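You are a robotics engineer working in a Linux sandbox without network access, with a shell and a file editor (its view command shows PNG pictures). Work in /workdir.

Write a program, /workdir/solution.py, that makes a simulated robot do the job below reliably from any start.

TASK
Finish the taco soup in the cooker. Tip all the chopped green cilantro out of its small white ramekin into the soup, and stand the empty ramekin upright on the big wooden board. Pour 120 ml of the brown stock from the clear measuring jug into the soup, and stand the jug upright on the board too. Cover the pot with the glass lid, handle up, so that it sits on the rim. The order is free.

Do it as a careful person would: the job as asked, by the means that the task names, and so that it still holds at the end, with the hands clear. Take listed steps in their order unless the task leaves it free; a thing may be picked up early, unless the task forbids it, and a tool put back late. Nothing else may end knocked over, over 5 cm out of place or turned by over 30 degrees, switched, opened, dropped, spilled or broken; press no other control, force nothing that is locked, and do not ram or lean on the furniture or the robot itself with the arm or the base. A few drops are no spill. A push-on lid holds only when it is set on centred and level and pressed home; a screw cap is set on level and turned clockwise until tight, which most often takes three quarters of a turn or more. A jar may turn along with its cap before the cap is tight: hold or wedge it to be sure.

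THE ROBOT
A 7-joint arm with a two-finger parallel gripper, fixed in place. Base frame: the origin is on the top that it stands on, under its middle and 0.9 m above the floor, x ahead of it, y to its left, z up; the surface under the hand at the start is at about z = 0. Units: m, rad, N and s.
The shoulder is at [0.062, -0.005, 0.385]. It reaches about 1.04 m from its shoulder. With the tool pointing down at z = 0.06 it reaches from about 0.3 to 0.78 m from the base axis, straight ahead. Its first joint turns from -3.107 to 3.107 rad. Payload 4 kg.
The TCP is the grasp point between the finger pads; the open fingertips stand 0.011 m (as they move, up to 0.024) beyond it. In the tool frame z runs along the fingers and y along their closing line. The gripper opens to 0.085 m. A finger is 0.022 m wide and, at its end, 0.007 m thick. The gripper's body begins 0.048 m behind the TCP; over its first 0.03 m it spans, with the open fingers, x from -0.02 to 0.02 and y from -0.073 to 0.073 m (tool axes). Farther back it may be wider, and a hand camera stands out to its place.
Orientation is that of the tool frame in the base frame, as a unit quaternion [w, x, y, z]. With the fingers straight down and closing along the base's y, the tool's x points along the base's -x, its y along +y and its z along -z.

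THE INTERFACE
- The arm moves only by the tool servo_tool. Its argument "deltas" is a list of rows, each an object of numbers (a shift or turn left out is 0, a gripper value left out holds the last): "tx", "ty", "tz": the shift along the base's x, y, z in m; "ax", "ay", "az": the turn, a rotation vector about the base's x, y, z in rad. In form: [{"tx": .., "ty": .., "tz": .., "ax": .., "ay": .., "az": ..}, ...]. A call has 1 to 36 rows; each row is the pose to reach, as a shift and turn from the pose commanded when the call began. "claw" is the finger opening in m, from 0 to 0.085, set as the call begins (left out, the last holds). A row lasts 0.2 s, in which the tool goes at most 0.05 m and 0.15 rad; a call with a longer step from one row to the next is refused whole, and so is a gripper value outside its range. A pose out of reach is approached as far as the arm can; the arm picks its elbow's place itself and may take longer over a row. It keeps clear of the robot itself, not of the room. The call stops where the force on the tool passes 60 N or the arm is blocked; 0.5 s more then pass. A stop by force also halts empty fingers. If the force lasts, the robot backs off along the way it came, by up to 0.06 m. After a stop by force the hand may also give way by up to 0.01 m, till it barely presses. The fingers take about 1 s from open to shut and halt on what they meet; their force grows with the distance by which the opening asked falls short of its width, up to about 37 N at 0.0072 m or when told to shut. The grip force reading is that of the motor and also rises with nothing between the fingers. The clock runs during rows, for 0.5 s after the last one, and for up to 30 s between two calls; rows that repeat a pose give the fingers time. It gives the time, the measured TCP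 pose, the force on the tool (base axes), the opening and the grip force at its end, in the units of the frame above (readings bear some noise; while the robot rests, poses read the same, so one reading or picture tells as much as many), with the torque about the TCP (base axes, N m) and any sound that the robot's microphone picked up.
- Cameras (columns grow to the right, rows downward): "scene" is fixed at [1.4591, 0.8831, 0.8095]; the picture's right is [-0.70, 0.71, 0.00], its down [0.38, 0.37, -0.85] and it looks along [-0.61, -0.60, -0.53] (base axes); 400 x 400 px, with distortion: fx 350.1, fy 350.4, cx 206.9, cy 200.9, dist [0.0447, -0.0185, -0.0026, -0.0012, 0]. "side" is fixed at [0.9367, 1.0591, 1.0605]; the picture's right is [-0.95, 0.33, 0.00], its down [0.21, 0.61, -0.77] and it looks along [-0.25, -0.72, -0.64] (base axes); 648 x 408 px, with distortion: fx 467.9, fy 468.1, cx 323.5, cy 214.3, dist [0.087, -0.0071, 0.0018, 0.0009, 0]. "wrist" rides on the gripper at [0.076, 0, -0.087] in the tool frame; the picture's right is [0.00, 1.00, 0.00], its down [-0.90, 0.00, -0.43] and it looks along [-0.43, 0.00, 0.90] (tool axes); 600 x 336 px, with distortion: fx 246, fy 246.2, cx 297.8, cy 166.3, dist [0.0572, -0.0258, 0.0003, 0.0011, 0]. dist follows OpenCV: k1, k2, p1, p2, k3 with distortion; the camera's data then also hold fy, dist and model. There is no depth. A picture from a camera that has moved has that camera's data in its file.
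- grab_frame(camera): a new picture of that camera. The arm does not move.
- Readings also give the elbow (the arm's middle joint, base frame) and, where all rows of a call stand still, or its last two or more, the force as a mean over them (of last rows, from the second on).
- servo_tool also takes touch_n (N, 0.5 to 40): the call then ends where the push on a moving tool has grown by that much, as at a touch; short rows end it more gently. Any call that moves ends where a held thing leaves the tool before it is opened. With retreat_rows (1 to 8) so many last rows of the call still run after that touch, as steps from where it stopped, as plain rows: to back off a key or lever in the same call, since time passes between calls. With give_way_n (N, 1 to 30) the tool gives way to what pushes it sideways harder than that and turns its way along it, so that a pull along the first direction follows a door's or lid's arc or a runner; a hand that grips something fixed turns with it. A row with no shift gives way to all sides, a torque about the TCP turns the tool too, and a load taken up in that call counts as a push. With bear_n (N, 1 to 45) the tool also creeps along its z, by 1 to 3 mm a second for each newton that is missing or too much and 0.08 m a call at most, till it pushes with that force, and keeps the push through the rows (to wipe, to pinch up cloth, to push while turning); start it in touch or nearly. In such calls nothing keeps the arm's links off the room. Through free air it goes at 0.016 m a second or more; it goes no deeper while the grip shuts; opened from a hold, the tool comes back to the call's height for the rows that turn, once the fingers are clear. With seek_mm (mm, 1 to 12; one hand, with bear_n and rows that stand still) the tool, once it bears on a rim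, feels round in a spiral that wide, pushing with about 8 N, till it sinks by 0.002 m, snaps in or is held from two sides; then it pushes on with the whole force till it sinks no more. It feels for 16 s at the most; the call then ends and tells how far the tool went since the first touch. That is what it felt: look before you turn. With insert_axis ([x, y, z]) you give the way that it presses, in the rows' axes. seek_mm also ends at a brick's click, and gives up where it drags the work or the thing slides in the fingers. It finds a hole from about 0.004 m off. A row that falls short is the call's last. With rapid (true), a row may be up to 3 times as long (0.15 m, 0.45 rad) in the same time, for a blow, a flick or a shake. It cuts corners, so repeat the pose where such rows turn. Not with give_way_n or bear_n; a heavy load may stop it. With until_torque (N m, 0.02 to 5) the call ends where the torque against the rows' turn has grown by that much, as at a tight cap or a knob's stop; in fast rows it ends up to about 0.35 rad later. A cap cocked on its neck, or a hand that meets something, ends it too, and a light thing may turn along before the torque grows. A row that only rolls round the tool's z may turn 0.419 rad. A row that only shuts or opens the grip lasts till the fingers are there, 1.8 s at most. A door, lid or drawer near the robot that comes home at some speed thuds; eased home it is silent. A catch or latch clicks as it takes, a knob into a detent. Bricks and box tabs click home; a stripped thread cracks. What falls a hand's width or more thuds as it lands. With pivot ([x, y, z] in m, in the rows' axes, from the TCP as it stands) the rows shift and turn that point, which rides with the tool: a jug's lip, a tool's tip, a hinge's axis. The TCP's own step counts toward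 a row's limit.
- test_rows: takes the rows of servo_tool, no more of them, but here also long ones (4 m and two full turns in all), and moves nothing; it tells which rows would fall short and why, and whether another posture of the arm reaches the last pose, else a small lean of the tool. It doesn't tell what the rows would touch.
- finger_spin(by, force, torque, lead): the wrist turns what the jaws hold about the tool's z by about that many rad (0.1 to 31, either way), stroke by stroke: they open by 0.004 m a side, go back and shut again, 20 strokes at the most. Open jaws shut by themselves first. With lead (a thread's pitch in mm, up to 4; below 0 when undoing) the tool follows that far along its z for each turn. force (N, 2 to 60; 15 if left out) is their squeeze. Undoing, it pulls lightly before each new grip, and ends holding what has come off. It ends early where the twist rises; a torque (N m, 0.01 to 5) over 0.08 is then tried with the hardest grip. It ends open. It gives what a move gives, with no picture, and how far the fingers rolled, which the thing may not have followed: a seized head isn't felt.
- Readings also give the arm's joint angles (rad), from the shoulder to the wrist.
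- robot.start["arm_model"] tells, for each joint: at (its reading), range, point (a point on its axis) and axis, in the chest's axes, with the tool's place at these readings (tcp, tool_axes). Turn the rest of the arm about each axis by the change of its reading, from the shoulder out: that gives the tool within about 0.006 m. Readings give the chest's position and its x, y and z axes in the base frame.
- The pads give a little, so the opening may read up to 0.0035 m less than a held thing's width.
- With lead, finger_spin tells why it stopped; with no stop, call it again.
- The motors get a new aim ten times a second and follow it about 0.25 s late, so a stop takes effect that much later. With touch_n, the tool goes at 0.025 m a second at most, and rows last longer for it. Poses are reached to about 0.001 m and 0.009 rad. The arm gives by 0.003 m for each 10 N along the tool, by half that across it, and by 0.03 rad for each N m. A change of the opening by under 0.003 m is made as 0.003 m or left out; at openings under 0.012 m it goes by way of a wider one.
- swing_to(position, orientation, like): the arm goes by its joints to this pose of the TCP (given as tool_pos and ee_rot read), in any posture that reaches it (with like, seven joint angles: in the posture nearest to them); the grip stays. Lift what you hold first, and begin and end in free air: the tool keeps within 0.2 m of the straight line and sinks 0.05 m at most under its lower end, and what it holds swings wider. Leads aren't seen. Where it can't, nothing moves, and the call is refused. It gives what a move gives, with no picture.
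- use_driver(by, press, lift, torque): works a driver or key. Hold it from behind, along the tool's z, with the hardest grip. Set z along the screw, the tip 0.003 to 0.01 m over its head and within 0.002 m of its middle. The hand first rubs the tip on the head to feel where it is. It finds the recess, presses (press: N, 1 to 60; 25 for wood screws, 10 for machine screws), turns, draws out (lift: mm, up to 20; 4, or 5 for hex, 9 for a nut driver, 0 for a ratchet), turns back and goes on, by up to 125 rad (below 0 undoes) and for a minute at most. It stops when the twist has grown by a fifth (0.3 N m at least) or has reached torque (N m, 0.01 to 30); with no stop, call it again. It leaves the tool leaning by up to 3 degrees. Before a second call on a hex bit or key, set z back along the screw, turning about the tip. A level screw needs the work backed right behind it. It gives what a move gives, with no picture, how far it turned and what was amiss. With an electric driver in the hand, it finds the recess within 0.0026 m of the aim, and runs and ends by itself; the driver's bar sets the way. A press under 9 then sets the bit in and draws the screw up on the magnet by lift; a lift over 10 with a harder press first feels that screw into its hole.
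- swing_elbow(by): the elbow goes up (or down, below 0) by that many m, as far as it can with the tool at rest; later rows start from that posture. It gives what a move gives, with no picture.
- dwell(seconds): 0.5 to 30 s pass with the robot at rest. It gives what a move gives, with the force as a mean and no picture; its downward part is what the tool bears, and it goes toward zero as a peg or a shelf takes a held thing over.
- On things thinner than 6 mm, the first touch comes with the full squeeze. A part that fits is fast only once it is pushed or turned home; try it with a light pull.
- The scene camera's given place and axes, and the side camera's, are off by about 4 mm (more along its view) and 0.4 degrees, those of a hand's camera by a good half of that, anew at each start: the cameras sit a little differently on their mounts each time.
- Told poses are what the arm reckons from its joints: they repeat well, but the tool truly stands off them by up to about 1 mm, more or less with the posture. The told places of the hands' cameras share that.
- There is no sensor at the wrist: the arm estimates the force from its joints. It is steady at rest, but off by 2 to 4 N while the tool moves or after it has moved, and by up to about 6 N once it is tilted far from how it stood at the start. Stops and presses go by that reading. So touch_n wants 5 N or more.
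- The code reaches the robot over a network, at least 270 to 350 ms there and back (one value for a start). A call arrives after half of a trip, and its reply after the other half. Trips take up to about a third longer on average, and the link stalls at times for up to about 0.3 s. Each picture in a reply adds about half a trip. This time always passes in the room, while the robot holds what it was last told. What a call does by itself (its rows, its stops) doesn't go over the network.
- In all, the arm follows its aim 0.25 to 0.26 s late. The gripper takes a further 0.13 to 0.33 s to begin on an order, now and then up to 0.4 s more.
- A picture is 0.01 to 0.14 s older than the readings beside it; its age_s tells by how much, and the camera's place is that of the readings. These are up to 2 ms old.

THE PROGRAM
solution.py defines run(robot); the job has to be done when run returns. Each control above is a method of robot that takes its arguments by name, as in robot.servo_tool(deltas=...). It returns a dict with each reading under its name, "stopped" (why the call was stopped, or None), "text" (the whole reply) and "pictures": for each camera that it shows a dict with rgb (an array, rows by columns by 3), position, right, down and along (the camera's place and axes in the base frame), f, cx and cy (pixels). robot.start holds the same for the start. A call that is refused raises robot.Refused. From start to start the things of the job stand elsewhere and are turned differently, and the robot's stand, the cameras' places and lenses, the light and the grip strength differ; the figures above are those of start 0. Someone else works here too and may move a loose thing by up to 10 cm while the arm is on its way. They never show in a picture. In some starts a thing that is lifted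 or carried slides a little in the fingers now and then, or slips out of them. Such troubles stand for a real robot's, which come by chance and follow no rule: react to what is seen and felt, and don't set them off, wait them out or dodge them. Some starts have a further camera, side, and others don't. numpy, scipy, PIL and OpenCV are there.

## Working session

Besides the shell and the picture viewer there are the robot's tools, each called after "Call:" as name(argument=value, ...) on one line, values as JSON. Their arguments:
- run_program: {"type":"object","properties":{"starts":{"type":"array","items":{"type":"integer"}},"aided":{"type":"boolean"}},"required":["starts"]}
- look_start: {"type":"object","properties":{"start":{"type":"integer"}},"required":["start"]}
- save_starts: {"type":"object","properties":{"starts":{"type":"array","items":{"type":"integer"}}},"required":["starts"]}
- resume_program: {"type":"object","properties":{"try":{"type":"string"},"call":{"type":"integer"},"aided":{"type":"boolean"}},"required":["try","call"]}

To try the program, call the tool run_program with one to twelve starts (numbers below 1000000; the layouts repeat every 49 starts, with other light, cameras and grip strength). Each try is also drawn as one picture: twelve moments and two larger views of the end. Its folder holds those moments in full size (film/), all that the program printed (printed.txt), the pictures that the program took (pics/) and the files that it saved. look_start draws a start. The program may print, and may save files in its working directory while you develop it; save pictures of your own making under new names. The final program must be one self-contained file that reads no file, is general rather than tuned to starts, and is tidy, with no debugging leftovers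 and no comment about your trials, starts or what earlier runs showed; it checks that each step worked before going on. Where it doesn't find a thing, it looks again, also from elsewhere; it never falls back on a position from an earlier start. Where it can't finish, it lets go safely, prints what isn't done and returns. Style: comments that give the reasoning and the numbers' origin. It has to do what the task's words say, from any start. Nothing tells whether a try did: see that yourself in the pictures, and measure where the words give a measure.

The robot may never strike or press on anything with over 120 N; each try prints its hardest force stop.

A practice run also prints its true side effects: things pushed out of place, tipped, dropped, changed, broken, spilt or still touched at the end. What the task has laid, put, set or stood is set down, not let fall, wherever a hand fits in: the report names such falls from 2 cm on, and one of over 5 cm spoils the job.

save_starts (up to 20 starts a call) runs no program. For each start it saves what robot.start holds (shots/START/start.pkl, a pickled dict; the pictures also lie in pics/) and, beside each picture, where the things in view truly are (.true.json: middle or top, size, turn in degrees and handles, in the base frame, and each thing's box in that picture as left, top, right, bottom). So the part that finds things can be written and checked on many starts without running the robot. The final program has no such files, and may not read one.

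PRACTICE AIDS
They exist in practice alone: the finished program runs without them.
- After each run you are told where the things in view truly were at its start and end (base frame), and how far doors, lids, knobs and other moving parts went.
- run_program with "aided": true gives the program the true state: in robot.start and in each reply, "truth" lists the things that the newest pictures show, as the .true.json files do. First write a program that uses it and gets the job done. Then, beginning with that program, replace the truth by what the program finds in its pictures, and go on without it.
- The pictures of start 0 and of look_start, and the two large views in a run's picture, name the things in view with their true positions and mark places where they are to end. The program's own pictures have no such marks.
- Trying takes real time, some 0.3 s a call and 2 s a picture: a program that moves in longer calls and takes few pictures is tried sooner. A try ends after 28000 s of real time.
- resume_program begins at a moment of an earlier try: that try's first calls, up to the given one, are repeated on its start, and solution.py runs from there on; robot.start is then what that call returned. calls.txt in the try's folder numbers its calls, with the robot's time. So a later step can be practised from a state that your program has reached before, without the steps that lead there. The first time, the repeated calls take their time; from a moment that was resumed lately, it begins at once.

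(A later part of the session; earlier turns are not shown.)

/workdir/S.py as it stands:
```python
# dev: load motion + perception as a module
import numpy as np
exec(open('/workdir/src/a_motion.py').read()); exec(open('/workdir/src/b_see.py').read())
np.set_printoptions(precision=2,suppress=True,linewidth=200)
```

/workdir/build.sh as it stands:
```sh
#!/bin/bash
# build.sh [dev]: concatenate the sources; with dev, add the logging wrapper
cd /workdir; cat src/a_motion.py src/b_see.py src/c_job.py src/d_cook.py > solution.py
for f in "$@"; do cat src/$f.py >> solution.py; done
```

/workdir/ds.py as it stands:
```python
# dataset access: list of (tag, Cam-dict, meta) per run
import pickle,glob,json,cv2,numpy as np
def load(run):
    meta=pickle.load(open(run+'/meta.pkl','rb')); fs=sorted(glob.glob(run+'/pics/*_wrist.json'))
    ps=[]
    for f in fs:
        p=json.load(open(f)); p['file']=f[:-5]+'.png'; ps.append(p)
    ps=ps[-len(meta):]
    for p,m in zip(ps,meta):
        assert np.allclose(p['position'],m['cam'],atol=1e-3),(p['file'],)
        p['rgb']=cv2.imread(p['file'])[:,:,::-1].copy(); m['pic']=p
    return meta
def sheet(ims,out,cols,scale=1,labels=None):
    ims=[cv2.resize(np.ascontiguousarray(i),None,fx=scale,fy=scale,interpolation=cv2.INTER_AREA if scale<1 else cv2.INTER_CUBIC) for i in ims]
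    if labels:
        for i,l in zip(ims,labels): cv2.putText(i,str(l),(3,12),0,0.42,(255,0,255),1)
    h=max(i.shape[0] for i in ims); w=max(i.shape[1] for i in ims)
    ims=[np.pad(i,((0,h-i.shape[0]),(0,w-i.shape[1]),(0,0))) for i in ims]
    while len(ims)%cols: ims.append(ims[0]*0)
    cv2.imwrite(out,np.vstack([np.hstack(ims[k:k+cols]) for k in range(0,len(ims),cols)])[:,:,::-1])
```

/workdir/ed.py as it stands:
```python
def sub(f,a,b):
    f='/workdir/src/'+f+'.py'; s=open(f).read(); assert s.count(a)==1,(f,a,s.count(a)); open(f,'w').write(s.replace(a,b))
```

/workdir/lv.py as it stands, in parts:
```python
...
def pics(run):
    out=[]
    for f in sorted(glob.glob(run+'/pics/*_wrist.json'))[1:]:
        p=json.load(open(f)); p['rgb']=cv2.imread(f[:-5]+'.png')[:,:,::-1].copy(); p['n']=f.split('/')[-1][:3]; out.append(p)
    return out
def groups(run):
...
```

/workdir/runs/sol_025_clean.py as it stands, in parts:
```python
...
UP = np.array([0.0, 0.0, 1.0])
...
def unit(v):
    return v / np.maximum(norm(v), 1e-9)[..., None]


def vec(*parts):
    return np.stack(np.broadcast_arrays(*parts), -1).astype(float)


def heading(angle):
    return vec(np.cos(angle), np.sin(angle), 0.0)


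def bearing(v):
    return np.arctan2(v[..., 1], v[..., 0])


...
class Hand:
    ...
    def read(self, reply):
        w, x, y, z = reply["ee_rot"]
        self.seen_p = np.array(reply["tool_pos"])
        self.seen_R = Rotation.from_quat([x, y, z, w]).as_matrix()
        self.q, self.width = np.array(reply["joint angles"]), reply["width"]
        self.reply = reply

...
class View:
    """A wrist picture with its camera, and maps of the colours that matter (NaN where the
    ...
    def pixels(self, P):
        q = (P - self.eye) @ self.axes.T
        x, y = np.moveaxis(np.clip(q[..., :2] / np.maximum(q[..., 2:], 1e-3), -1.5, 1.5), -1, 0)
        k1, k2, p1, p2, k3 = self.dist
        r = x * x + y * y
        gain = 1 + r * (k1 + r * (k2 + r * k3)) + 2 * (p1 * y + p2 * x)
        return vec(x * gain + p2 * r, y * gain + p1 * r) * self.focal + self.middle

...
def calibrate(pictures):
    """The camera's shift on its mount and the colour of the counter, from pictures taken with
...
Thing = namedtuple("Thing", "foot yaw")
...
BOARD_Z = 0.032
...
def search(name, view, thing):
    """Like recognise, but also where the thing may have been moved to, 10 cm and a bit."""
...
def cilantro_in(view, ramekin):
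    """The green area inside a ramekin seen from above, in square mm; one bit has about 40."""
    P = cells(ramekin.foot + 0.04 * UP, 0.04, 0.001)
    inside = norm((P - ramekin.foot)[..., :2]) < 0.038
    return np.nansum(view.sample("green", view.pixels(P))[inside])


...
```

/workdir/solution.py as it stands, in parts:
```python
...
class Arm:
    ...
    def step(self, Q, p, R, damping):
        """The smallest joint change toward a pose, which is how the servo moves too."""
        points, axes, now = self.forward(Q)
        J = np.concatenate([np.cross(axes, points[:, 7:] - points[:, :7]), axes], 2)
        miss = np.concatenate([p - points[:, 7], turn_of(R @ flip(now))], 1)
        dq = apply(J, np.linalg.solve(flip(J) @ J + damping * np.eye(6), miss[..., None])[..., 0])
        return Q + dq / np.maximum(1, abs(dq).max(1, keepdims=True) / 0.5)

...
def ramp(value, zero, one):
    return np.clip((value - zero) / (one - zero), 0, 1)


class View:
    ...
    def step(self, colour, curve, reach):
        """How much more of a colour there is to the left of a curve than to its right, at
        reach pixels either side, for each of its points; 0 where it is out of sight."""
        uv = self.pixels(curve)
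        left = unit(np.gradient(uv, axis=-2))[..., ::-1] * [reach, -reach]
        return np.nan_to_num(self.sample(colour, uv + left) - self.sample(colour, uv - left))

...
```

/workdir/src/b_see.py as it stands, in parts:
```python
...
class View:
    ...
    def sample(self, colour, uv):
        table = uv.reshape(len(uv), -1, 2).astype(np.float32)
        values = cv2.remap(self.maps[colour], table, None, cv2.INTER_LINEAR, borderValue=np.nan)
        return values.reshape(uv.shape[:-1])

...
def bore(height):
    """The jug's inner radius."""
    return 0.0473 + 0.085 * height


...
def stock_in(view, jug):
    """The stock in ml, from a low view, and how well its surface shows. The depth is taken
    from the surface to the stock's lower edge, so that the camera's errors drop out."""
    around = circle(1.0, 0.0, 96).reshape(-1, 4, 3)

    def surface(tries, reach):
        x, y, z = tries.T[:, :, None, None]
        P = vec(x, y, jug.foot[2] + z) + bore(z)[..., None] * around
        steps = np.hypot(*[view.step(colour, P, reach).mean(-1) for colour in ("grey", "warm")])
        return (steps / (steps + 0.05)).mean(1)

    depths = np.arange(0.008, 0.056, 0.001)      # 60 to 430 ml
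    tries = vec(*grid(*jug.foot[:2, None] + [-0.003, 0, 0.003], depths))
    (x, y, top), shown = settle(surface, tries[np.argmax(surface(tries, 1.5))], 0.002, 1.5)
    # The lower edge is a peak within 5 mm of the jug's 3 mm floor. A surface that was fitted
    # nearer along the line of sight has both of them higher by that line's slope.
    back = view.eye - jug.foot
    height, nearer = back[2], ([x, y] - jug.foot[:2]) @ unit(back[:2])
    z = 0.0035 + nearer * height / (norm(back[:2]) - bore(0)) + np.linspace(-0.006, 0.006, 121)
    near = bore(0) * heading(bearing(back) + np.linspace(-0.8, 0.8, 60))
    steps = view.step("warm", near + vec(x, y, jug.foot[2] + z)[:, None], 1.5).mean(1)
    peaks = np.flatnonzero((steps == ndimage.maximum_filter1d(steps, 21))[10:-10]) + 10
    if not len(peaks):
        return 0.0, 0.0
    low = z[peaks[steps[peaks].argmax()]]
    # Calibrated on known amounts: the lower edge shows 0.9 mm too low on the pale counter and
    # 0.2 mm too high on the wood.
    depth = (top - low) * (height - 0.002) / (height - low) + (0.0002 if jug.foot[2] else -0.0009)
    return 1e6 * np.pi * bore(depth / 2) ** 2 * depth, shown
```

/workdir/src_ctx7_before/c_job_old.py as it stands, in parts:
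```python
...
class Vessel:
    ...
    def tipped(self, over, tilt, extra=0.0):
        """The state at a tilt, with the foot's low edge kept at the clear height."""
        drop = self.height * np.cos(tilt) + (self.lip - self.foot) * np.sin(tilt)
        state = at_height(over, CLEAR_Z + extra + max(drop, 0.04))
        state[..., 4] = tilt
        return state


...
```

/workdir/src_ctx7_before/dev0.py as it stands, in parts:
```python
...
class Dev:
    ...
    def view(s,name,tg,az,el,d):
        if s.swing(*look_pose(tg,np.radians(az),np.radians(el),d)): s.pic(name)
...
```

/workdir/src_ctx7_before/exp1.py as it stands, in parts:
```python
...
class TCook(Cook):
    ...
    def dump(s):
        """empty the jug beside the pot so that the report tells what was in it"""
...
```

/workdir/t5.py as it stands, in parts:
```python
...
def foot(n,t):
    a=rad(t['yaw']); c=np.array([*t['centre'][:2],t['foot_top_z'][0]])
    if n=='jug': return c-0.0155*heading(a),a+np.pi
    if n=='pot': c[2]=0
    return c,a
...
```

View /workdir/v/rk25.png

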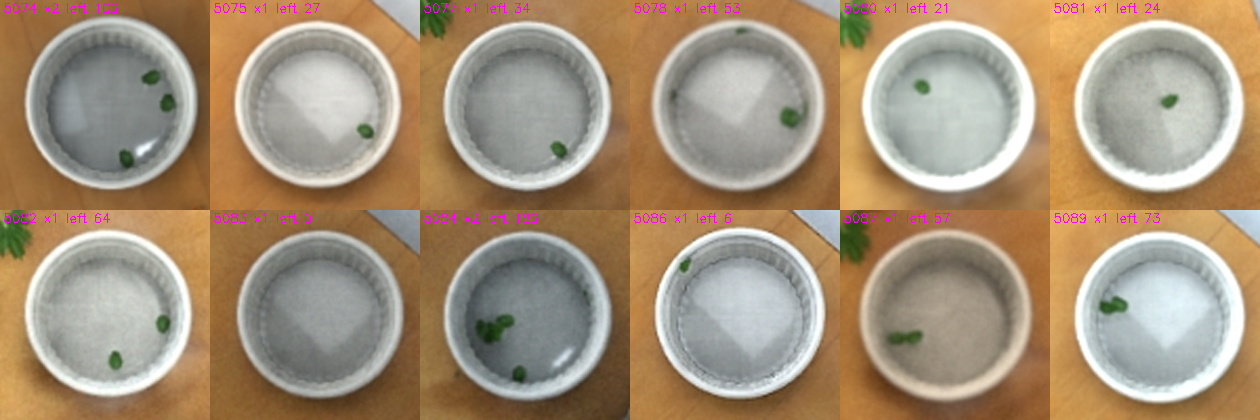

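View /workdir/v/end25.png

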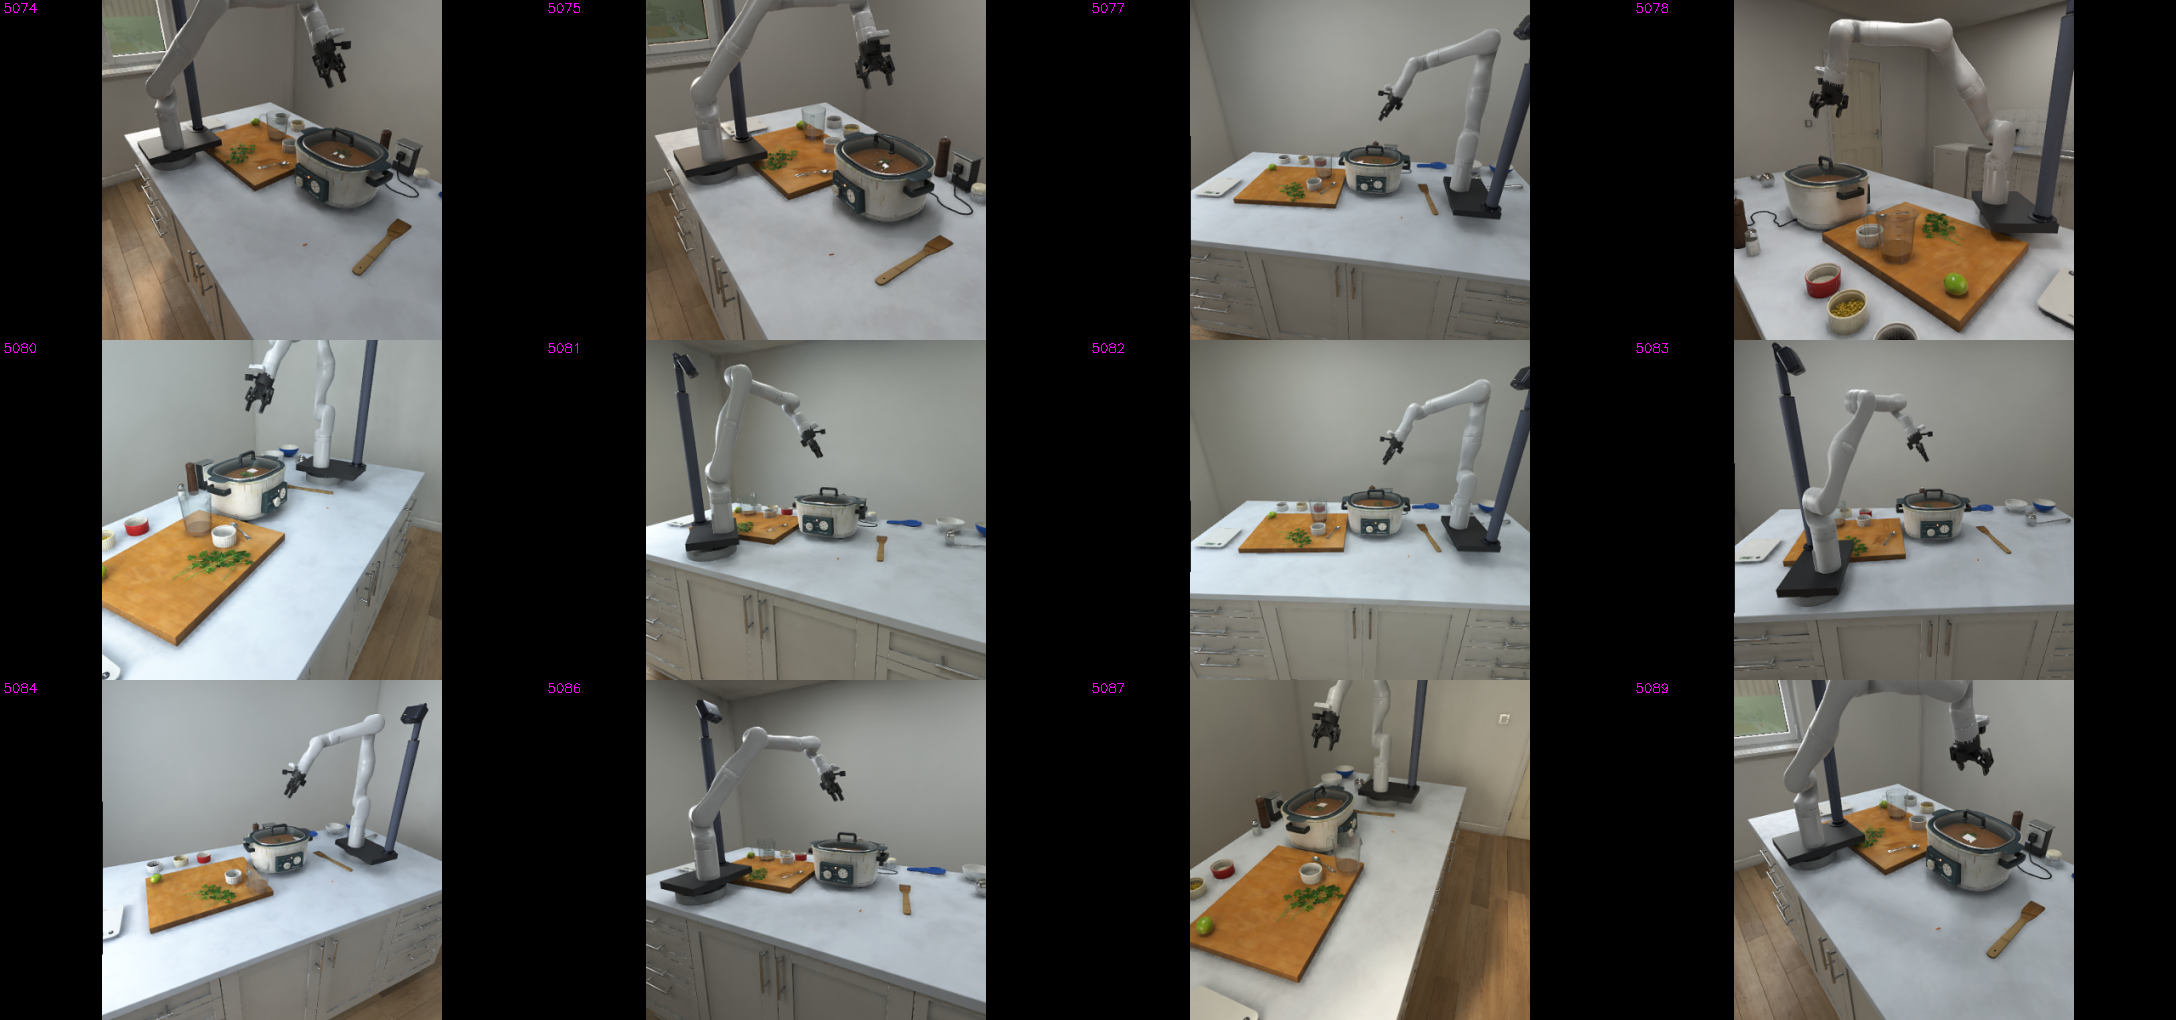

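```bash
cd /workdir && cat > rk2.py <<'E'
import sys,glob,json,cv2,numpy as np
from S import *
from ds import sheet
from lv import pics
ims=[];labs=[]
for run in sys.argv[2:]:
    P=pics(run); mount=calibrate(P[:5]); L=[]
    for p in P[5:]:
        e,a=np.array(p['position']),np.array(p['along']); t=e+0.28*a
        for z in (0,BOARD_Z):
          if abs(t[2]-0.04-z)<0.003 and a[2]<-0.8:
            v=View(p,*mount); th,sh=search('ramekin',v,Thing(np.r_[t[:2],z],0))
            if sh>0.8: L.append((p,v,th))
    if len([1 for l in L if l[2].foot[2]>0])<2: continue
    for p,v,th in L:
        u,w=v.pixels(th.foot+0.02*UP).astype(int)
        ims.append(p['rgb'][w-50:w+50,u-50:u+50]); labs.append('%s left %.0f'%(run[-4:],cilantro_in(v,th)))
sheet(ims,sys.argv[1],6,2.1,labs); print(labs)
E
python3 rk2.py v/rk2.png runs/025_start* runs/023_start* runs/019_start*
```

```text
['5074 left 3717', '5074 left 112', '5074 left 109', '5084 left 3656', '5084 left 157', '5084 left 189', '4028 left 3601', '4028 left 167', '4028 left 71', '4035 left 3772', '4035 left 152', '4035 left 1', '2041 left 3668', '2041 left 114', '2041 left 132', '2050 left 3636', '2050 left 199', '2050 left 122']
```

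View /workdir/v/rk2.png

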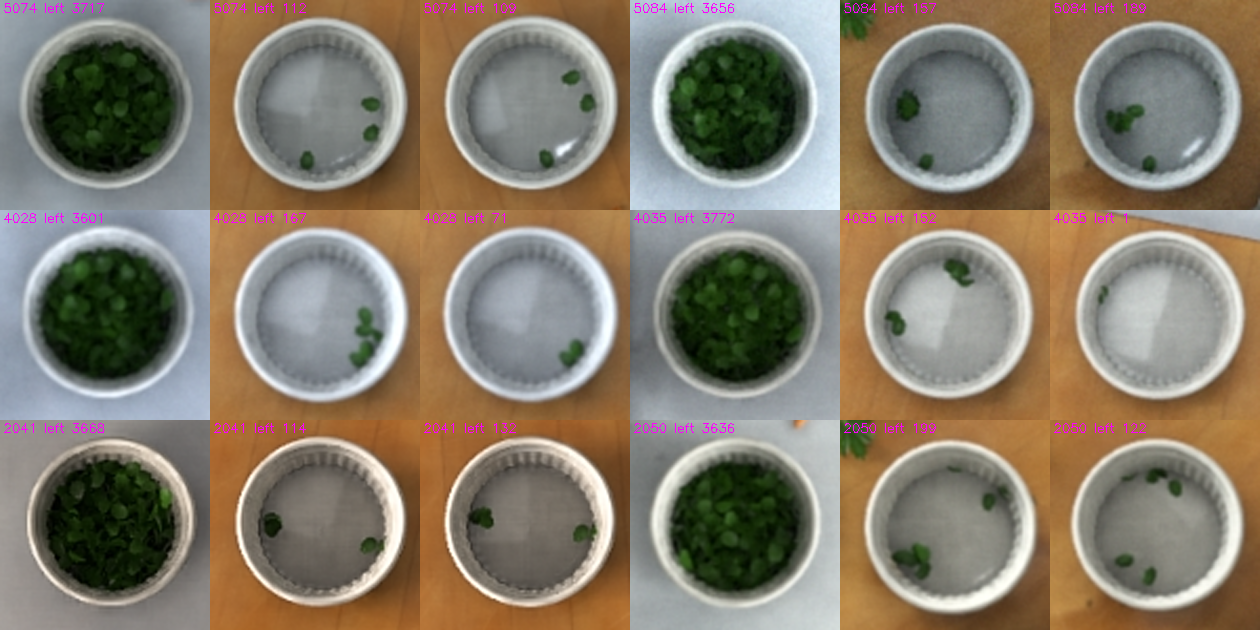

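```bash
cd /workdir && ls runs | sed 's/_start.*//' | uniq -c | tr '\n' ' '; python3 - <<'E'
import glob,pickle,numpy as np
from ds import load,sheet
ims=[];labs=[]
for run in sorted(glob.glob('runs/01[5678]_*')):
    try: meta=load(run)
    except Exception as e: continue
    for m in meta:
        if m['tag']=='tipped ramekin':
            ims.append(m['pic']['rgb'][60:336,150:450]); labs.append(run[5:])
print(len(ims))
sheet(ims[:30],'v/tipped.png',6,0.9,labs[:30])
E
```

```text
      1 004       1 005       1 006       1 007       1 008       1 009       4 010       1 011       1 012       8 013      12 014      12 015       1 016       1 017      12 018      12 019      12 020      12 021      12 023      11 024      12 025       1 sol_018_dev.py       1 sol_019_clean.py       1 sol_023_clean.py       1 sol_025_clean.py 37
```

View /workdir/v/tipped.png

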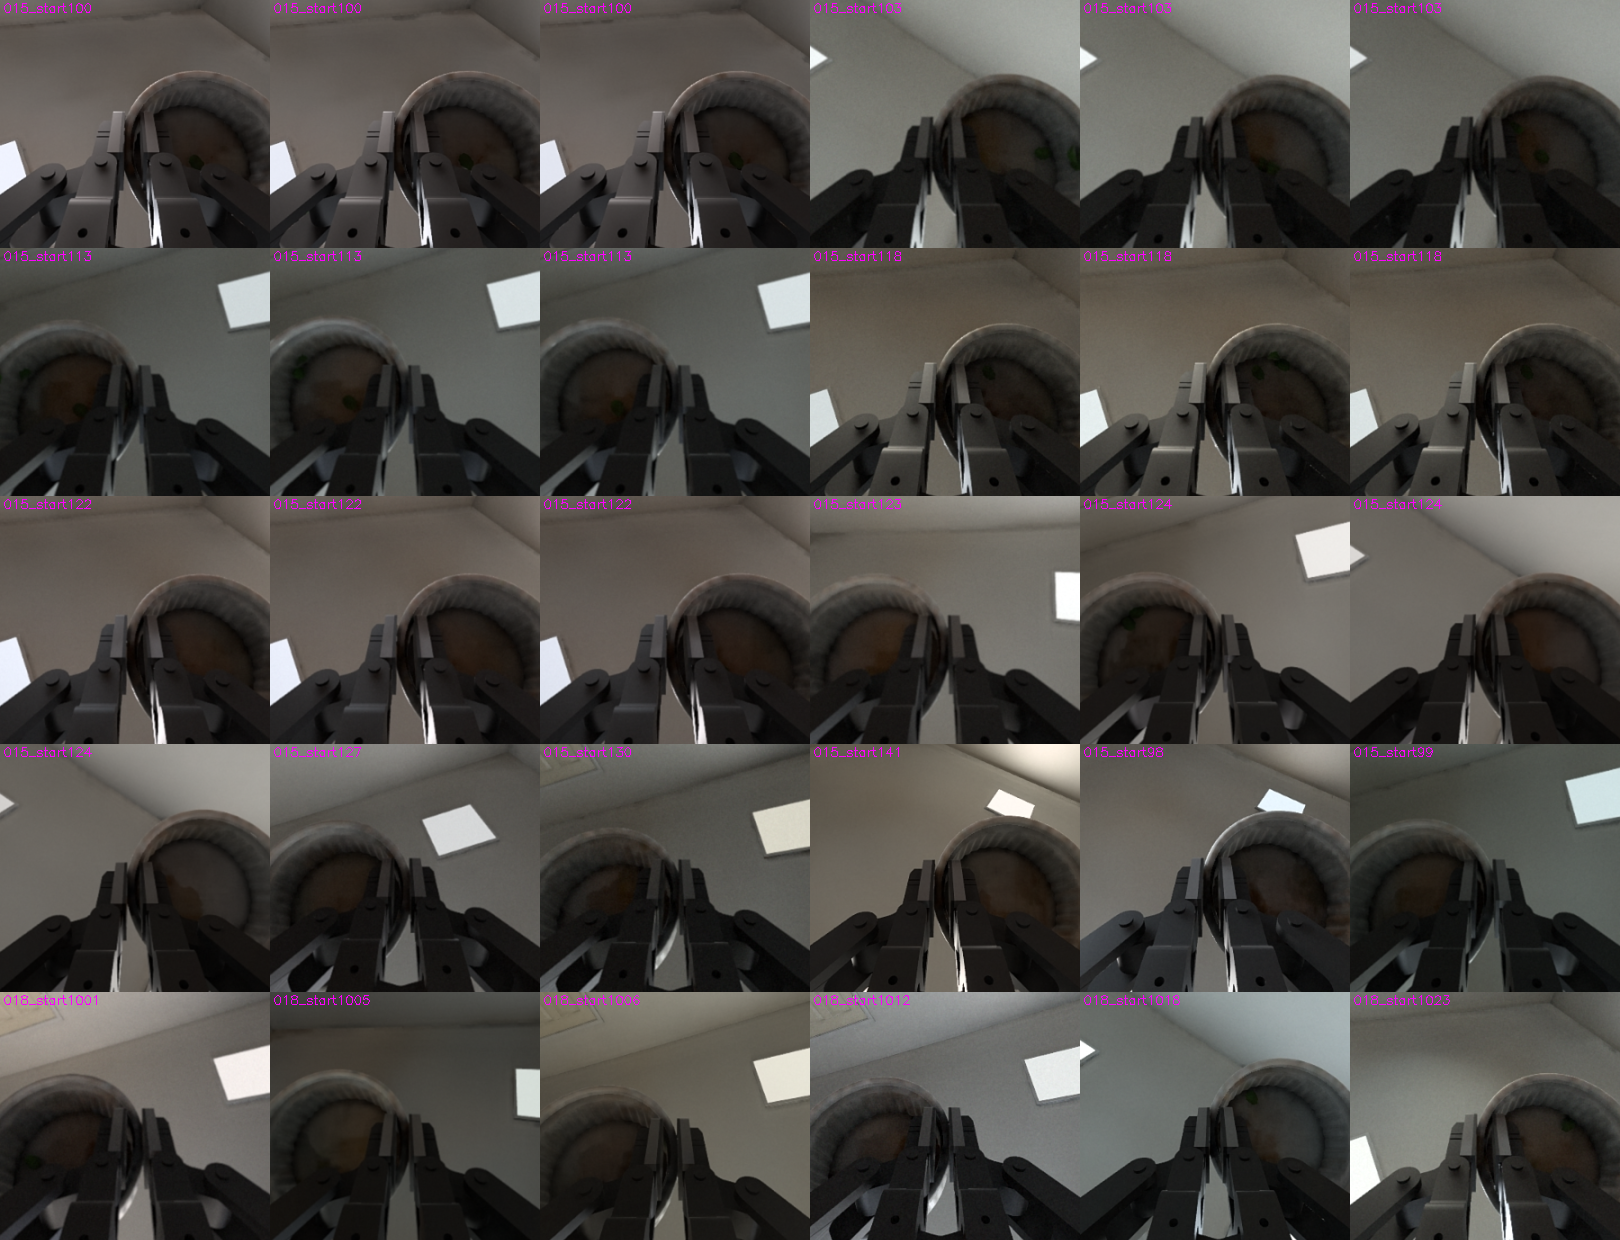

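View /workdir/v/lv_5087.png

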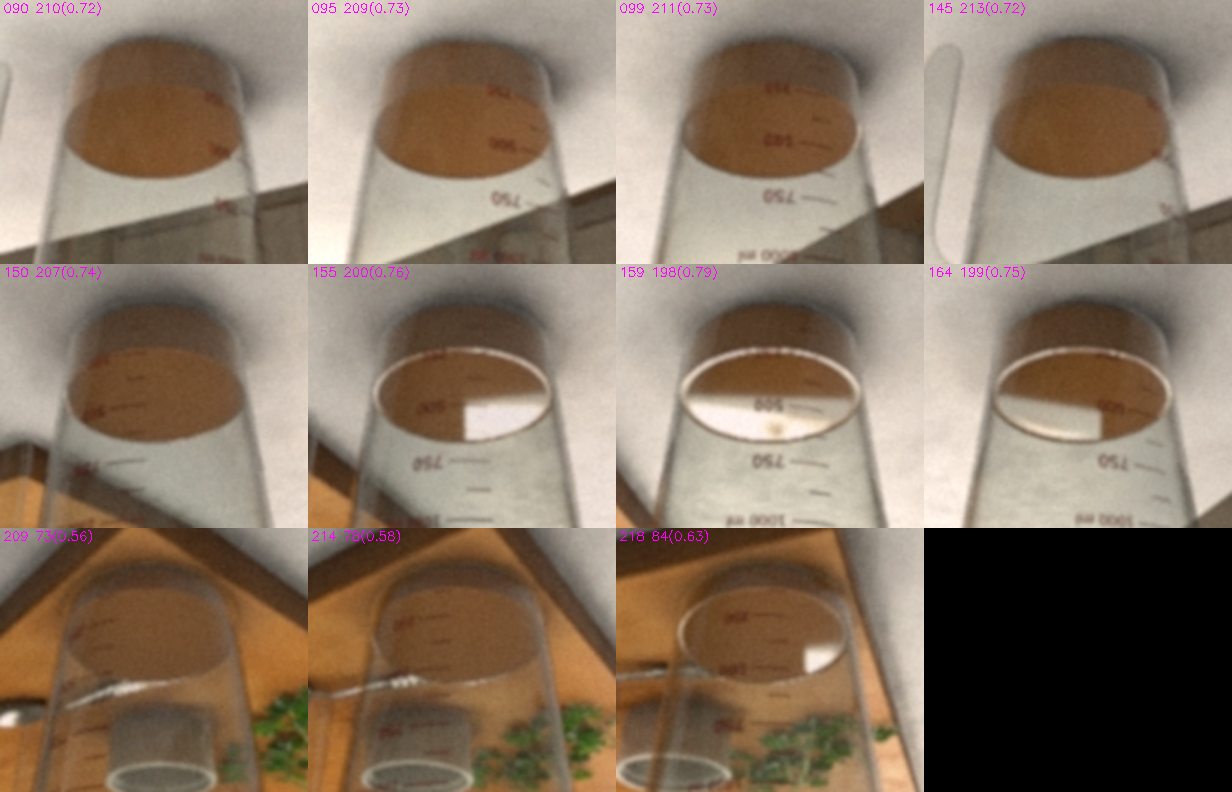

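```bash
cd /workdir && sed -n 1,135p src/b_see.py; grep -n "def settle" -A22 src/b_see.py; sed -n 318,330p src/b_see.py
```

```text
# ------------------------------------------------------------------ pictures

CAMERA_P = np.array([0.076, 0.0, -0.087])
CAMERA_R = np.array([[0, -0.9031, -0.4295], [1, 0, 0], [0, -0.4295, 0.9031]])
# What the open or shut fingers hide of the picture, with 5 px to spare: the left half, mirrored.
FINGERS = np.array([[-10, 345], [36, 286], [80, 274], [133, 262], [165, 218], [188, 200],
                    [212, 200], [218, 238], [188, 308], [190, 345], [228, 345], [232, 324]])
SHUT_FINGERS = np.array([[40, 345], [130, 275], [205, 243], [240, 232], [256, 180]])
FINGERS, SHUT_FINGERS = (np.vstack([half, half[::-1] * [-1, 1] + [596, 0]])
                         for half in (FINGERS, SHUT_FINGERS))


def ramp(value, zero, one):
    return np.clip((value - zero) / (one - zero), 0, 1)


class View:
    """A wrist picture with its camera, and maps of the colours that matter (NaN where the
    fingers are). shift is the camera's error of place, white the colour of the counter."""

    def __init__(self, picture, shift=np.zeros(3), white=np.ones(3), hidden=FINGERS):
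        u, _, v = np.linalg.svd([picture[k] for k in ("right", "down", "along")])
        self.axes = u @ v
        self.eye = np.array(picture["position"]) + shift @ self.axes
        self.focal = np.array([picture["f"], picture.get("fy", picture["f"])])
        self.middle = np.array([picture["cx"], picture["cy"]])
        self.dist = picture.get("dist", np.zeros(5))
        rgb = cv2.GaussianBlur((picture["rgb"] / white + 4).astype(np.float32), (0, 0), 0.7)
        r, g, b = cv2.split(rgb)
        grey, red, blue = rgb.mean(2), np.log(r / g), np.log(b / g)
        bright = np.percentile(rgb.min(2), 90)
        around = cv2.morphologyEx(grey, cv2.MORPH_CLOSE, np.ones((25, 25)))
        plain = ramp(np.hypot(red, blue), 0.25, 0.12)
        # As logs of red / green and blue / green, the cooker's teal is -0.18, 0.05, the
        # cilantro -0.55, -1.2, and stock, soup and wood 0.27 to 0.5, -0.3 to -0.8.
        self.maps = {
            "grey": grey / bright, "not red": -r / bright, "warm": (r - b) / bright,
            "teal": ramp(np.hypot(red + 0.19, (blue - 0.06) / 1.5), 0.14, 0.07),
            "green": ramp(red, -0.1, -0.25) * ramp(blue, -0.2, -0.45),
            "brown": ramp(red, 0.1, 0.2) * ramp(blue, -0.1, -0.25),
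            "pale": plain * ramp(grey / bright, 0.3, 0.5),
            "dark": plain * ramp(grey / around, 0.7, 0.5)}
        warm = (r - b) / bright      # a crumb or a stem differs from the wood by a tenth or more
        specks = abs(warm - ndimage.median_filter(warm, 7)) / np.maximum(warm, 0.1)
        self.maps["even"] = ramp(specks, 0.12, 0.07)
        for name in ("teal", "brown", "green", "dark"):
            self.maps["not " + name] = 1 - self.maps[name]
        # Which way lines and edges of any colour run, as the cosine and sine of twice their
        # angle. Clutter averages out in these, and the picture's grain sets their floor.
        dx, dy = (cv2.Sobel(np.log(rgb), -1, k, 1 - k) for k in (1, 0))
        xx, yy, xy = (cv2.GaussianBlur(m.sum(2), (0, 0), 0.8) for m in (dx * dx, dy * dy, dx * dy))
        total = xx + yy + 1.5 * np.median(xx + yy) + 1e-9
        self.maps.update(cosine=(xx - yy) / total, sine=2 * xy / total)
        if hidden is not None:      # the fingers are 0.1 m from the camera
            hidden = ((hidden - self.middle) * 0.1 - self.focal * shift[:2]) / (0.1 - shift[2])
            for image in self.maps.values():
                cv2.fillPoly(image, [np.int32(hidden + self.middle)], np.nan)

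    def pixels(self, P):
        q = (P - self.eye) @ self.axes.T
        x, y = np.moveaxis(np.clip(q[..., :2] / np.maximum(q[..., 2:], 1e-3), -1.5, 1.5), -1, 0)
        k1, k2, p1, p2, k3 = self.dist
        r = x * x + y * y
        gain = 1 + r * (k1 + r * (k2 + r * k3)) + 2 * (p1 * y + p2 * x)
        return vec(x * gain + p2 * r, y * gain + p1 * r) * self.focal + self.middle

    def sample(self, colour, uv):
        table = uv.reshape(len(uv), -1, 2).astype(np.float32)
        values = cv2.remap(self.maps[colour], table, None, cv2.INTER_LINEAR, borderValue=np.nan)
        return values.reshape(uv.shape[:-1])

    def step(self, colour, curve, reach):
        """How much more of a colour there is to the left of a curve than to its right, at
        reach pixels either side, for each of its points; 0 where it is out of sight."""
        uv = self.pixels(curve)
        left = unit(np.gradient(uv, axis=-2))[..., ::-1] * [reach, -reach]
        return np.nan_to_num(self.sample(colour, uv + left) - self.sample(colour, uv - left))

    def follows(self, curve):
        """How clearly a line or an edge runs along a curve (1) or across it (-1)."""
        uv = self.pixels(curve)
        u, v = np.moveaxis(unit(np.gradient(uv, axis=-2)), -1, 0)
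        cosine, sine = self.sample("cosine", uv), self.sample("sine", uv)
        return (v * v - u * u) * cosine - 2 * u * v * sine


def settle(score, guess, span, reach=6.0):
    """The values near a guess with the best score(values, reach), on ever finer grids. Edges
    are felt from some pixels away at first, and from one at the end."""
    best, offsets = np.array(guess, float), vec(*grid(*[np.linspace(-1, 1, 5)] * len(guess)))
    for level in range(7):
        tries = best + offsets * span * 0.6 ** level
        scores = score(tries, max(reach * 0.6 ** level, 1.0))
        best = tries[np.argmax(scores)]
    return best, scores.max()


def line(a, b, count):
    return np.linspace(a, b, count)


def calibrate(pictures):
    """The camera's shift on its mount and the colour of the counter, from pictures taken with
    open jaws. The brightest of them, pixel by pixel, leaves the dark pads on a light ground."""
    rgb = np.array([p["rgb"] for p in pictures])
    light = rgb[(rgb.min(3) > 110) & (rgb.max(3) < 250)]
    white = np.median(light / light[:, 1:2], 0) if len(light) else np.ones(3)
    pose = dict(zip(("right", "down", "along"), CAMERA_R.T), position=CAMERA_P, rgb=rgb.max(0))
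    view = View({**pictures[0], **pose}, hidden=None)
    # The right pad's outline: across its tip, down its end, and back along its far edge.
    edges = [line([0.011, 0.048, 0.0084], [0.011, 0.043, 0.0084], 8),
             line([0.008, 0.0418, 0.0084], [-0.006, 0.0418, 0.0084], 12),
             line([-0.0108, 0.0426, 0.003], [-0.0108, 0.0426, -0.02], 16)]
    edges += [e[::-1] * [1, -1, 1] for e in edges]

    def score(shifts, reach):
        moved = [e - apply(CAMERA_R, shifts)[:, None] for e in edges]
        return np.mean([np.tanh(view.step("not red", e, reach) / 0.3).mean(1) for e in moved], 0)

    return settle(score, np.zeros(3), 0.005)[0], white


# -------------------------------------------------------------------- things
# Sizes were measured in the wrist camera's pictures. A thing's foot is the point under its
# middle; its yaw is that of its long side, or of the jug's spout.

Thing = namedtuple("Thing", "foot yaw")
CELL = 0.005
BOARD_Z = 0.032
SEAT_Z = 0.193
LID_BAR_Z = 0.07
POT = (0.181, 0.1512, 2.74)     # the rim's half axes and its power as a superellipse
LID = (0.16, 0.1285, 3.0)
89:def settle(score, guess, span, reach=6.0):
90-    """The values near a guess with the best score(values, reach), on ever finer grids. Edges
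91-    are felt from some pixels away at first, and from one at the end."""
92-    best, offsets = np.array(guess, float), vec(*grid(*[np.linspace(-1, 1, 5)] * len(guess)))
93-    for level in range(7):
94-        tries = best + offsets * span * 0.6 ** level
95-        scores = score(tries, max(reach * 0.6 ** level, 1.0))
96-        best = tries[np.argmax(scores)]
97-    return best, scores.max()
98-
99-
100-def line(a, b, count):
101-    return np.linspace(a, b, count)
102-
103-
104-def calibrate(pictures):
105-    """The camera's shift on its mount and the colour of the counter, from pictures taken with
106-    open jaws. The brightest of them, pixel by pixel, leaves the dark pads on a light ground."""
107-    rgb = np.array([p["rgb"] for p in pictures])
108-    light = rgb[(rgb.min(3) > 110) & (rgb.max(3) < 250)]
109-    white = np.median(light / light[:, 1:2], 0) if len(light) else np.ones(3)
110-    pose = dict(zip(("right", "down", "along"), CAMERA_R.T), position=CAMERA_P, rgb=rgb.max(0))
111-    view = View({**pictures[0], **pose}, hidden=None)
    else:
        guesses = list(islice(matches(name, [view], thing.foot, 0.13), 2))
    return max((recognise(name, view, guess) for guess in [thing] + guesses), key=lambda f: f[1])


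def cilantro_in(view, ramekin):
    """The green area inside a ramekin seen from above, in square mm; one bit has about 40."""
    P = cells(ramekin.foot + 0.04 * UP, 0.04, 0.001)
    inside = norm((P - ramekin.foot)[..., :2]) < 0.038
    return np.nansum(view.sample("green", view.pixels(P))[inside])


def stock_in(view, jug):
```

```bash
cd /workdir && cat > g1.py <<'E'
# build a compact data set of all low views: (run, group, jug, picture, mount, true ml or None)
import glob,pickle,numpy as np
from S import *
from ds import load
from lv import groups
TRUE={'021':{2038:111,2015:90,2990:96,2996:161,3014:112,3015:127,3020:143,3023:159,3033:94,3029:112,3012:122,3025:163},
      '024':{4019:96,4020:113,4021:173,4023:101,4025:162,4026:141,4028:175,4032:164,4038:170,4041:150,4042:116}}
D=[]
for run in sorted(glob.glob('runs/019_*')+glob.glob('runs/023_*')+glob.glob('runs/025_*')):
    mount,G=groups(run)
    for k,(jug,ps) in enumerate(G):
        for p in ps: D.append(dict(run=run[5:],g=k,jug=tuple(jug),pic={a:b for a,b in p.items() if a!='rgb'},file=run+'/pics/%s_wrist.png'%p['n'],mount=mount,true=None))
for run in sorted(glob.glob('runs/018_*')+glob.glob('runs/02[014]_*')):
    meta=load(run); mount=calibrate([m['pic'] for m in meta[:5]]); g=-1; prev=None; poured=0
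    for m in meta:
        if m['tag']=='tipped jug': poured+=1
        if m['tag']=='level':
            g+=prev!='level'
            D.append(dict(run=run[5:],g=g,jug=m['things']['jug'],pic={a:b for a,b in m['pic'].items() if a!='rgb'},file=m['pic']['file'],mount=mount,true=TRUE.get(run[5:8],{}).get(int(run[14:])) if poured==1 else None,poured=poured))
        prev=m['tag']
pickle.dump(D,open('levels.pkl','wb')); print(len(D))
E
python3 g1.py && cat > g2.py <<'E'
import pickle,cv2,numpy as np,sys,inspect
from S import *
import S
src=open('src/b_see.py').read(); f=src[src.index('def stock_in'):].replace('return 0.0, 0.0','return 0,0,None').replace('depth, shown','depth, shown, (x,y,top,low)')
exec(f)
D=pickle.load(open('levels.pkl','rb'))
for d in D:
    p=dict(d['pic'],rgb=cv2.imread(d['file'])[:,:,::-1]); v=View(p,*d['mount']); J=Thing(*d['jug'])
    d['ml'],d['shown'],fit=stock_in(v,J); d['fit']=fit
    if fit is None: continue
    x,y,top,low=fit; b=bearing(v.eye-J.foot)
    near=heading(b+np.linspace(-0.9,0.9,40))*bore(top)+[x,y,J.foot[2]+top]
    uv=v.pixels(near); n=unit(np.gradient(uv,axis=0))[:,::-1]*[1,-1]
    offs=np.arange(-6,6.01,0.5); d['prof']={c:np.nanmean(v.sample(c,uv[None]+offs[:,None,None]*n),1) for c in('grey','warm')}
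    g=d['prof']['grey']; d['ridge']=g[6:19].max()-max(g[:4].mean(),g[-4:].mean())
pickle.dump(D,open('levels2.pkl','wb'))
E
python3 g2.py && python3 - <<'E'
import pickle,numpy as np
D=[d for d in pickle.load(open('/workdir/levels2.pkl','rb')) if d['fit'] and d['shown']>0.45]
print(np.histogram([d['ridge'] for d in D],[-1,0.01,0.03,0.06,0.1,0.15,0.2,0.3,0.5,1]))
G={}
for d in D: G.setdefault((d['run'],d['g']),[]).append(d)
for k,g in G.items():
    if max(d['ridge'] for d in g)>0.06: print(k,'B' if g[0]['jug'][0][2] else 'C',g[0]['true'],' '.join('%.0f(%.2f)'%(d['ml'],d['ridge']) for d in g))
E
```

```text
569
(array([405,  73,  10,   7,  21,  13,  24,  16,   0]), array([-1.  ,  0.01,  0.03,  0.06,  0.1 ,  0.15,  0.2 ,  0.3 ,  0.5 ,
        1.  ]))
('019_start2015', 0) C None 213(0.21) 206(0.22) 210(0.09)
('019_start2015', 1) C None 213(0.01) 217(0.15) 205(0.33)
('019_start2015', 2) B None 81(0.02) 83(0.03) 88(0.06)
('019_start2020', 1) B None 153(0.00) 154(0.00) 156(0.13)
('019_start2022', 1) C None 296(-0.01) 295(0.15) 289(0.29)
('019_start2027', 1) B None 169(0.11) 168(0.00) 169(-0.00)
('019_start2028', 0) C None 264(-0.00) 260(0.30) 256(0.43)
('019_start2028', 1) B None 141(0.01) 139(0.01) 140(0.08)
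('019_start2050', 1) C None 257(-0.01) 262(0.14) 249(0.36) 259(-0.01) 256(-0.01)
('023_start4020', 0) C None 231(0.07) 224(0.14) 228(0.11)
('023_start4020', 1) C None 228(-0.02) 230(0.01) 219(0.23)
('023_start4023', 1) B None 99(0.01) 101(0.01) 96(0.21)
('023_start4041', 1) B None 143(-0.00) 150(0.01) 148(0.43)
('023_start4042', 0) C None 230(0.24) 226(0.05) 228(0.13)
('023_start4042', 1) C None 233(-0.00) 226(0.26) 226(0.43)
('025_start5080', 0) C None 225(0.13) 210(0.23) 216(0.16) 223(-0.01) 223(-0.01)
('025_start5080', 1) C None 218(-0.02) 223(0.07) 212(0.31)
('025_start5084', 1) B None 168(0.01) 168(0.03) 173(0.07)
('025_start5087', 1) C None 213(-0.01) 207(-0.02) 200(0.22) 198(0.34) 199(0.24)
('018_start1012', 1) B None 150(-0.00) 155(0.01) 164(0.24) 149(-0.00) 140(0.28)
('018_start1023', 0) C None 287(0.17)
('018_start1023', 1) C None 295(0.01) 291(0.20) 294(0.00)
('018_start1029', 1) C None 218(0.00) 216(0.32) 209(0.47)
('018_start1029', 2) B None 97(0.01) 97(0.01) 91(0.12)
('018_start1045', 1) C None 255(-0.01) 258(0.15) 244(0.31) 255(-0.02) 257(-0.03)
('018_start1048', 0) C None 285(-0.01) 288(0.14) 277(0.29)
('018_start1048', 1) B None 155(0.01) 150(0.01) 163(0.03) 157(0.01) 148(0.33)
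('020_start2015', 0) C None 213(0.23) 205(0.18) 211(0.10)
('020_start2015', 1) C None 214(0.01) 219(0.15) 207(0.36) 215(-0.00) 213(0.41)
('020_start3023', 1) B None 126(0.11) 137(-0.00) 134(0.27)
('020_start3029', 0) C None 244(0.24) 243(0.19) 244(0.19)
('020_start3029', 1) C None 252(-0.03) 249(-0.01) 254(0.16)
('021_start2015', 0) C None 211(0.22) 205(0.15) 211(0.12)
('021_start2015', 1) C None 215(0.01) 216(0.15) 208(0.37)
('021_start2038', 1) B 111 104(0.01) 104(0.19) 107(0.35)
('021_start3023', 1) B 159 144(0.13) 156(0.00) 152(0.29) 163(-0.00) 157(-0.00)
('021_start3029', 0) C None 244(0.25) 244(0.19) 243(0.19)
('021_start3029', 1) C None 251(-0.03) 249(-0.01) 253(0.17)
('024_start4020', 0) C None 231(0.07) 224(0.13) 227(0.13)
('024_start4020', 1) C None 229(-0.02) 228(0.01) 227(0.21)
('024_start4038', 0) C None 294(0.01) 295(0.19) 296(-0.01)
('024_start4042', 0) C None 226(0.25) 227(0.05) 228(0.13)
('024_start4042', 1) C None 233(-0.00) 227(0.28) 223(0.45)
('024_start4042', 2) B 116 126(0.01) 125(0.01) 121(0.10)
```

```bash
cd /workdir && cat > g3.py <<'E'
import pickle,cv2,numpy as np
from S import *
D=[d for d in pickle.load(open('levels2.pkl','rb')) if d['fit'] and d['shown']>0.45]
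for d in D:
    p=dict(d['pic'],rgb=cv2.imread(d['file'])[:,:,::-1]); v=View(p,*d['mount']); J=Thing(*d['jug'])
    x,y,top,low=d['fit']; front=heading(bearing(v.eye-J.foot)+np.linspace(-0.8,0.8,60))
    z=top+np.linspace(-0.005,0.005,21)
    d['greys']=np.nan_to_num(v.sample('grey',v.pixels(bore(top)*front+vec(x,y,J.foot[2]+z)[:,None]))).mean(1)
pickle.dump(D,open('levels3.pkl','wb'))
E
python3 g3.py; cat > g4.py <<'E'
import pickle,numpy as np
np.set_printoptions(precision=2,suppress=True,linewidth=200)
D=pickle.load(open('levels3.pkl','rb'))
for d in D:
    g=d['greys']; d['glare']=g.max()-g[[0,-1]].max()
# reference: glare-free readings of the same amount (same start number before the pour; same group after it)
def key(d):
    pre=d['jug'][0][2]==0 and not d['run'].endswith('4035')
    return (d['run'][9:],'pre') if pre else (d['run'],d['g'])
G={}
for d in D: G.setdefault(key(d),[]).append(d)
X=[];Y=[]
for k,g in G.items():
    ref=[d['ml'] for d in g if d['glare']<0.04]
    if not ref: continue
    for d in g:
        if d['glare']>=0.04: X.append(d['glare']); Y.append(d['ml']-np.median(ref))
X,Y=np.array(X),np.array(Y)
for a,b in zip([.04,.1,.14,.18,.22,.26,.3,.36],[.1,.14,.18,.22,.26,.3,.36,.6]):
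    m=(X>=a)&(X<b); print(a,b,m.sum(),'%.1f +- %.1f'%(Y[m].mean(),Y[m].std()))
for name,f in dict(none=lambda x:0*x,lin=lambda x:20*x,ramp=lambda x:8*np.clip((x-.12)/.16,0,1)).items(): print(name,'%.1f rms %.1f'%((Y+f(X)).mean(),np.sqrt(((Y+f(X))**2).mean())))
T=[(d['ml']-d['true'],d['glare']) for d in D if d['true']]; T=np.array(T); m=T[:,1]<0.12
print('true: plain',m.sum(),T[m,0].mean(),T[m,0].std(),'glare',T[~m])
E
python3 g4.py
```

```text
0.04 0.1 15 -1.5 +- 4.7
0.1 0.14 16 -1.4 +- 5.1
0.14 0.18 14 -4.7 +- 5.4
0.18 0.22 12 -6.2 +- 4.0
0.22 0.26 13 -3.8 +- 5.7
0.26 0.3 5 -8.6 +- 1.5
0.3 0.36 6 -6.9 +- 2.3
0.36 0.6 3 -3.3 +- 4.9
none -3.9 rms 6.5
lin -0.3 rms 5.0
ramp -0.7 rms 5.2
true: plain 66 0.5182283320203229 5.173753271544972 glare [[-6.69  0.13]
 [-4.12  0.22]
 [-6.55  0.25]]
```

```bash
cd /workdir && python3 - <<'E'
from ed import sub
sub('b_see','''    near = bore(0) * heading(bearing(back) + np.linspace(-0.8, 0.8, 60))
    steps = view.step("warm", near + vec(x, y, jug.foot[2] + z)[:, None], 1.5).mean(1)
''','''    front, middle = heading(bearing(back) + np.linspace(-0.8, 0.8, 60)), vec(x, y, jug.foot[2])
    steps = view.step("warm", middle + bore(0) * front + z[:, None, None] * UP, 1.5).mean(1)
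''')
sub('b_see','''    # Calibrated on known amounts: the lower edge shows 0.9 mm too low on the pale counter and
    # 0.2 mm too high on the wood.
    depth = (top - low) * (height - 0.002) / (height - low) + (0.0002 if jug.foot[2] else -0.0009)
''','''    # Calibrated on known amounts: the lower edge shows 0.9 mm too low on the pale counter and
    # 0.2 mm too high on the wood; glare, a bright ring on the meniscus, hides up to 1 mm.
    across = middle + bore(top) * front + (top + np.linspace(-0.005, 0.005, 21))[:, None, None] * UP
    greys = np.nan_to_num(view.sample("grey", view.pixels(across))).mean(1)
    glare = ramp(greys.max() - greys[[0, -1]].max(), 0.08, 0.24)
    depth = (top - low) * (height - 0.002) / (height - low)
    depth += (0.0002 if jug.foot[2] else -0.0009) + 0.001 * glare
''')
E
./build.sh && awk 'length>100' solution.py | wc -l && cat > g5.py <<'E'
import pickle,cv2,numpy as np
from S import *
D=pickle.load(open('levels3.pkl','rb')); diff=[]
for d in D:
    p=dict(d['pic'],rgb=cv2.imread(d['file'])[:,:,::-1]); d['new']=stock_in(View(p,*d['mount']),Thing(*d['jug']))[0]; diff.append(d['new']-d['ml'])
print(np.histogram(diff,[-9,-.01,.01,2,4,6,8,20])[0])
def key(d):
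    pre=d['jug'][0][2]==0 and not d['run'].endswith('4035')
    return (d['run'][9:],'pre') if pre else (d['run'],d['g'])
G={}
for d in D: G.setdefault(key(d),[]).append(d)
for c in('ml','new'):
    r=np.concatenate([np.array([d[c] for d in g])-np.median([d[c] for d in g]) for g in G.values() if len(g)>2])
    T={}
    for d in D:
        if d['true']: T.setdefault(d['run'],[]).append(d[c]-d['true'])
    t=np.array([np.median(v) for v in T.values()]); print(c,'scatter %.2f'%r.std(),'vs truth %.1f +- %.1f'%(t.mean(),t.std()))
E
python3 g5.py; python3 lv.py runs/025_start5087 runs/025_start5080
```

```text
0
[  0 495  10  19  14  30   1]
ml scatter 3.37 vs truth 1.3 +- 4.8
new scatter 3.25 vs truth 1.5 +- 4.7
start5087 C 210(0.72) 209(0.73) 211(0.73) | C 213(0.72) 207(0.74) 204(0.76) 203(0.79) 202(0.75) | B 73(0.56) 78(0.58) 84(0.63)
start5080 C 227(0.76) 213(0.76) 220(0.80) 223(0.74) 223(0.73) | C 218(0.76) 223(0.78) 218(0.76) | B 89(0.62) 93(0.59) 86(0.63)
```

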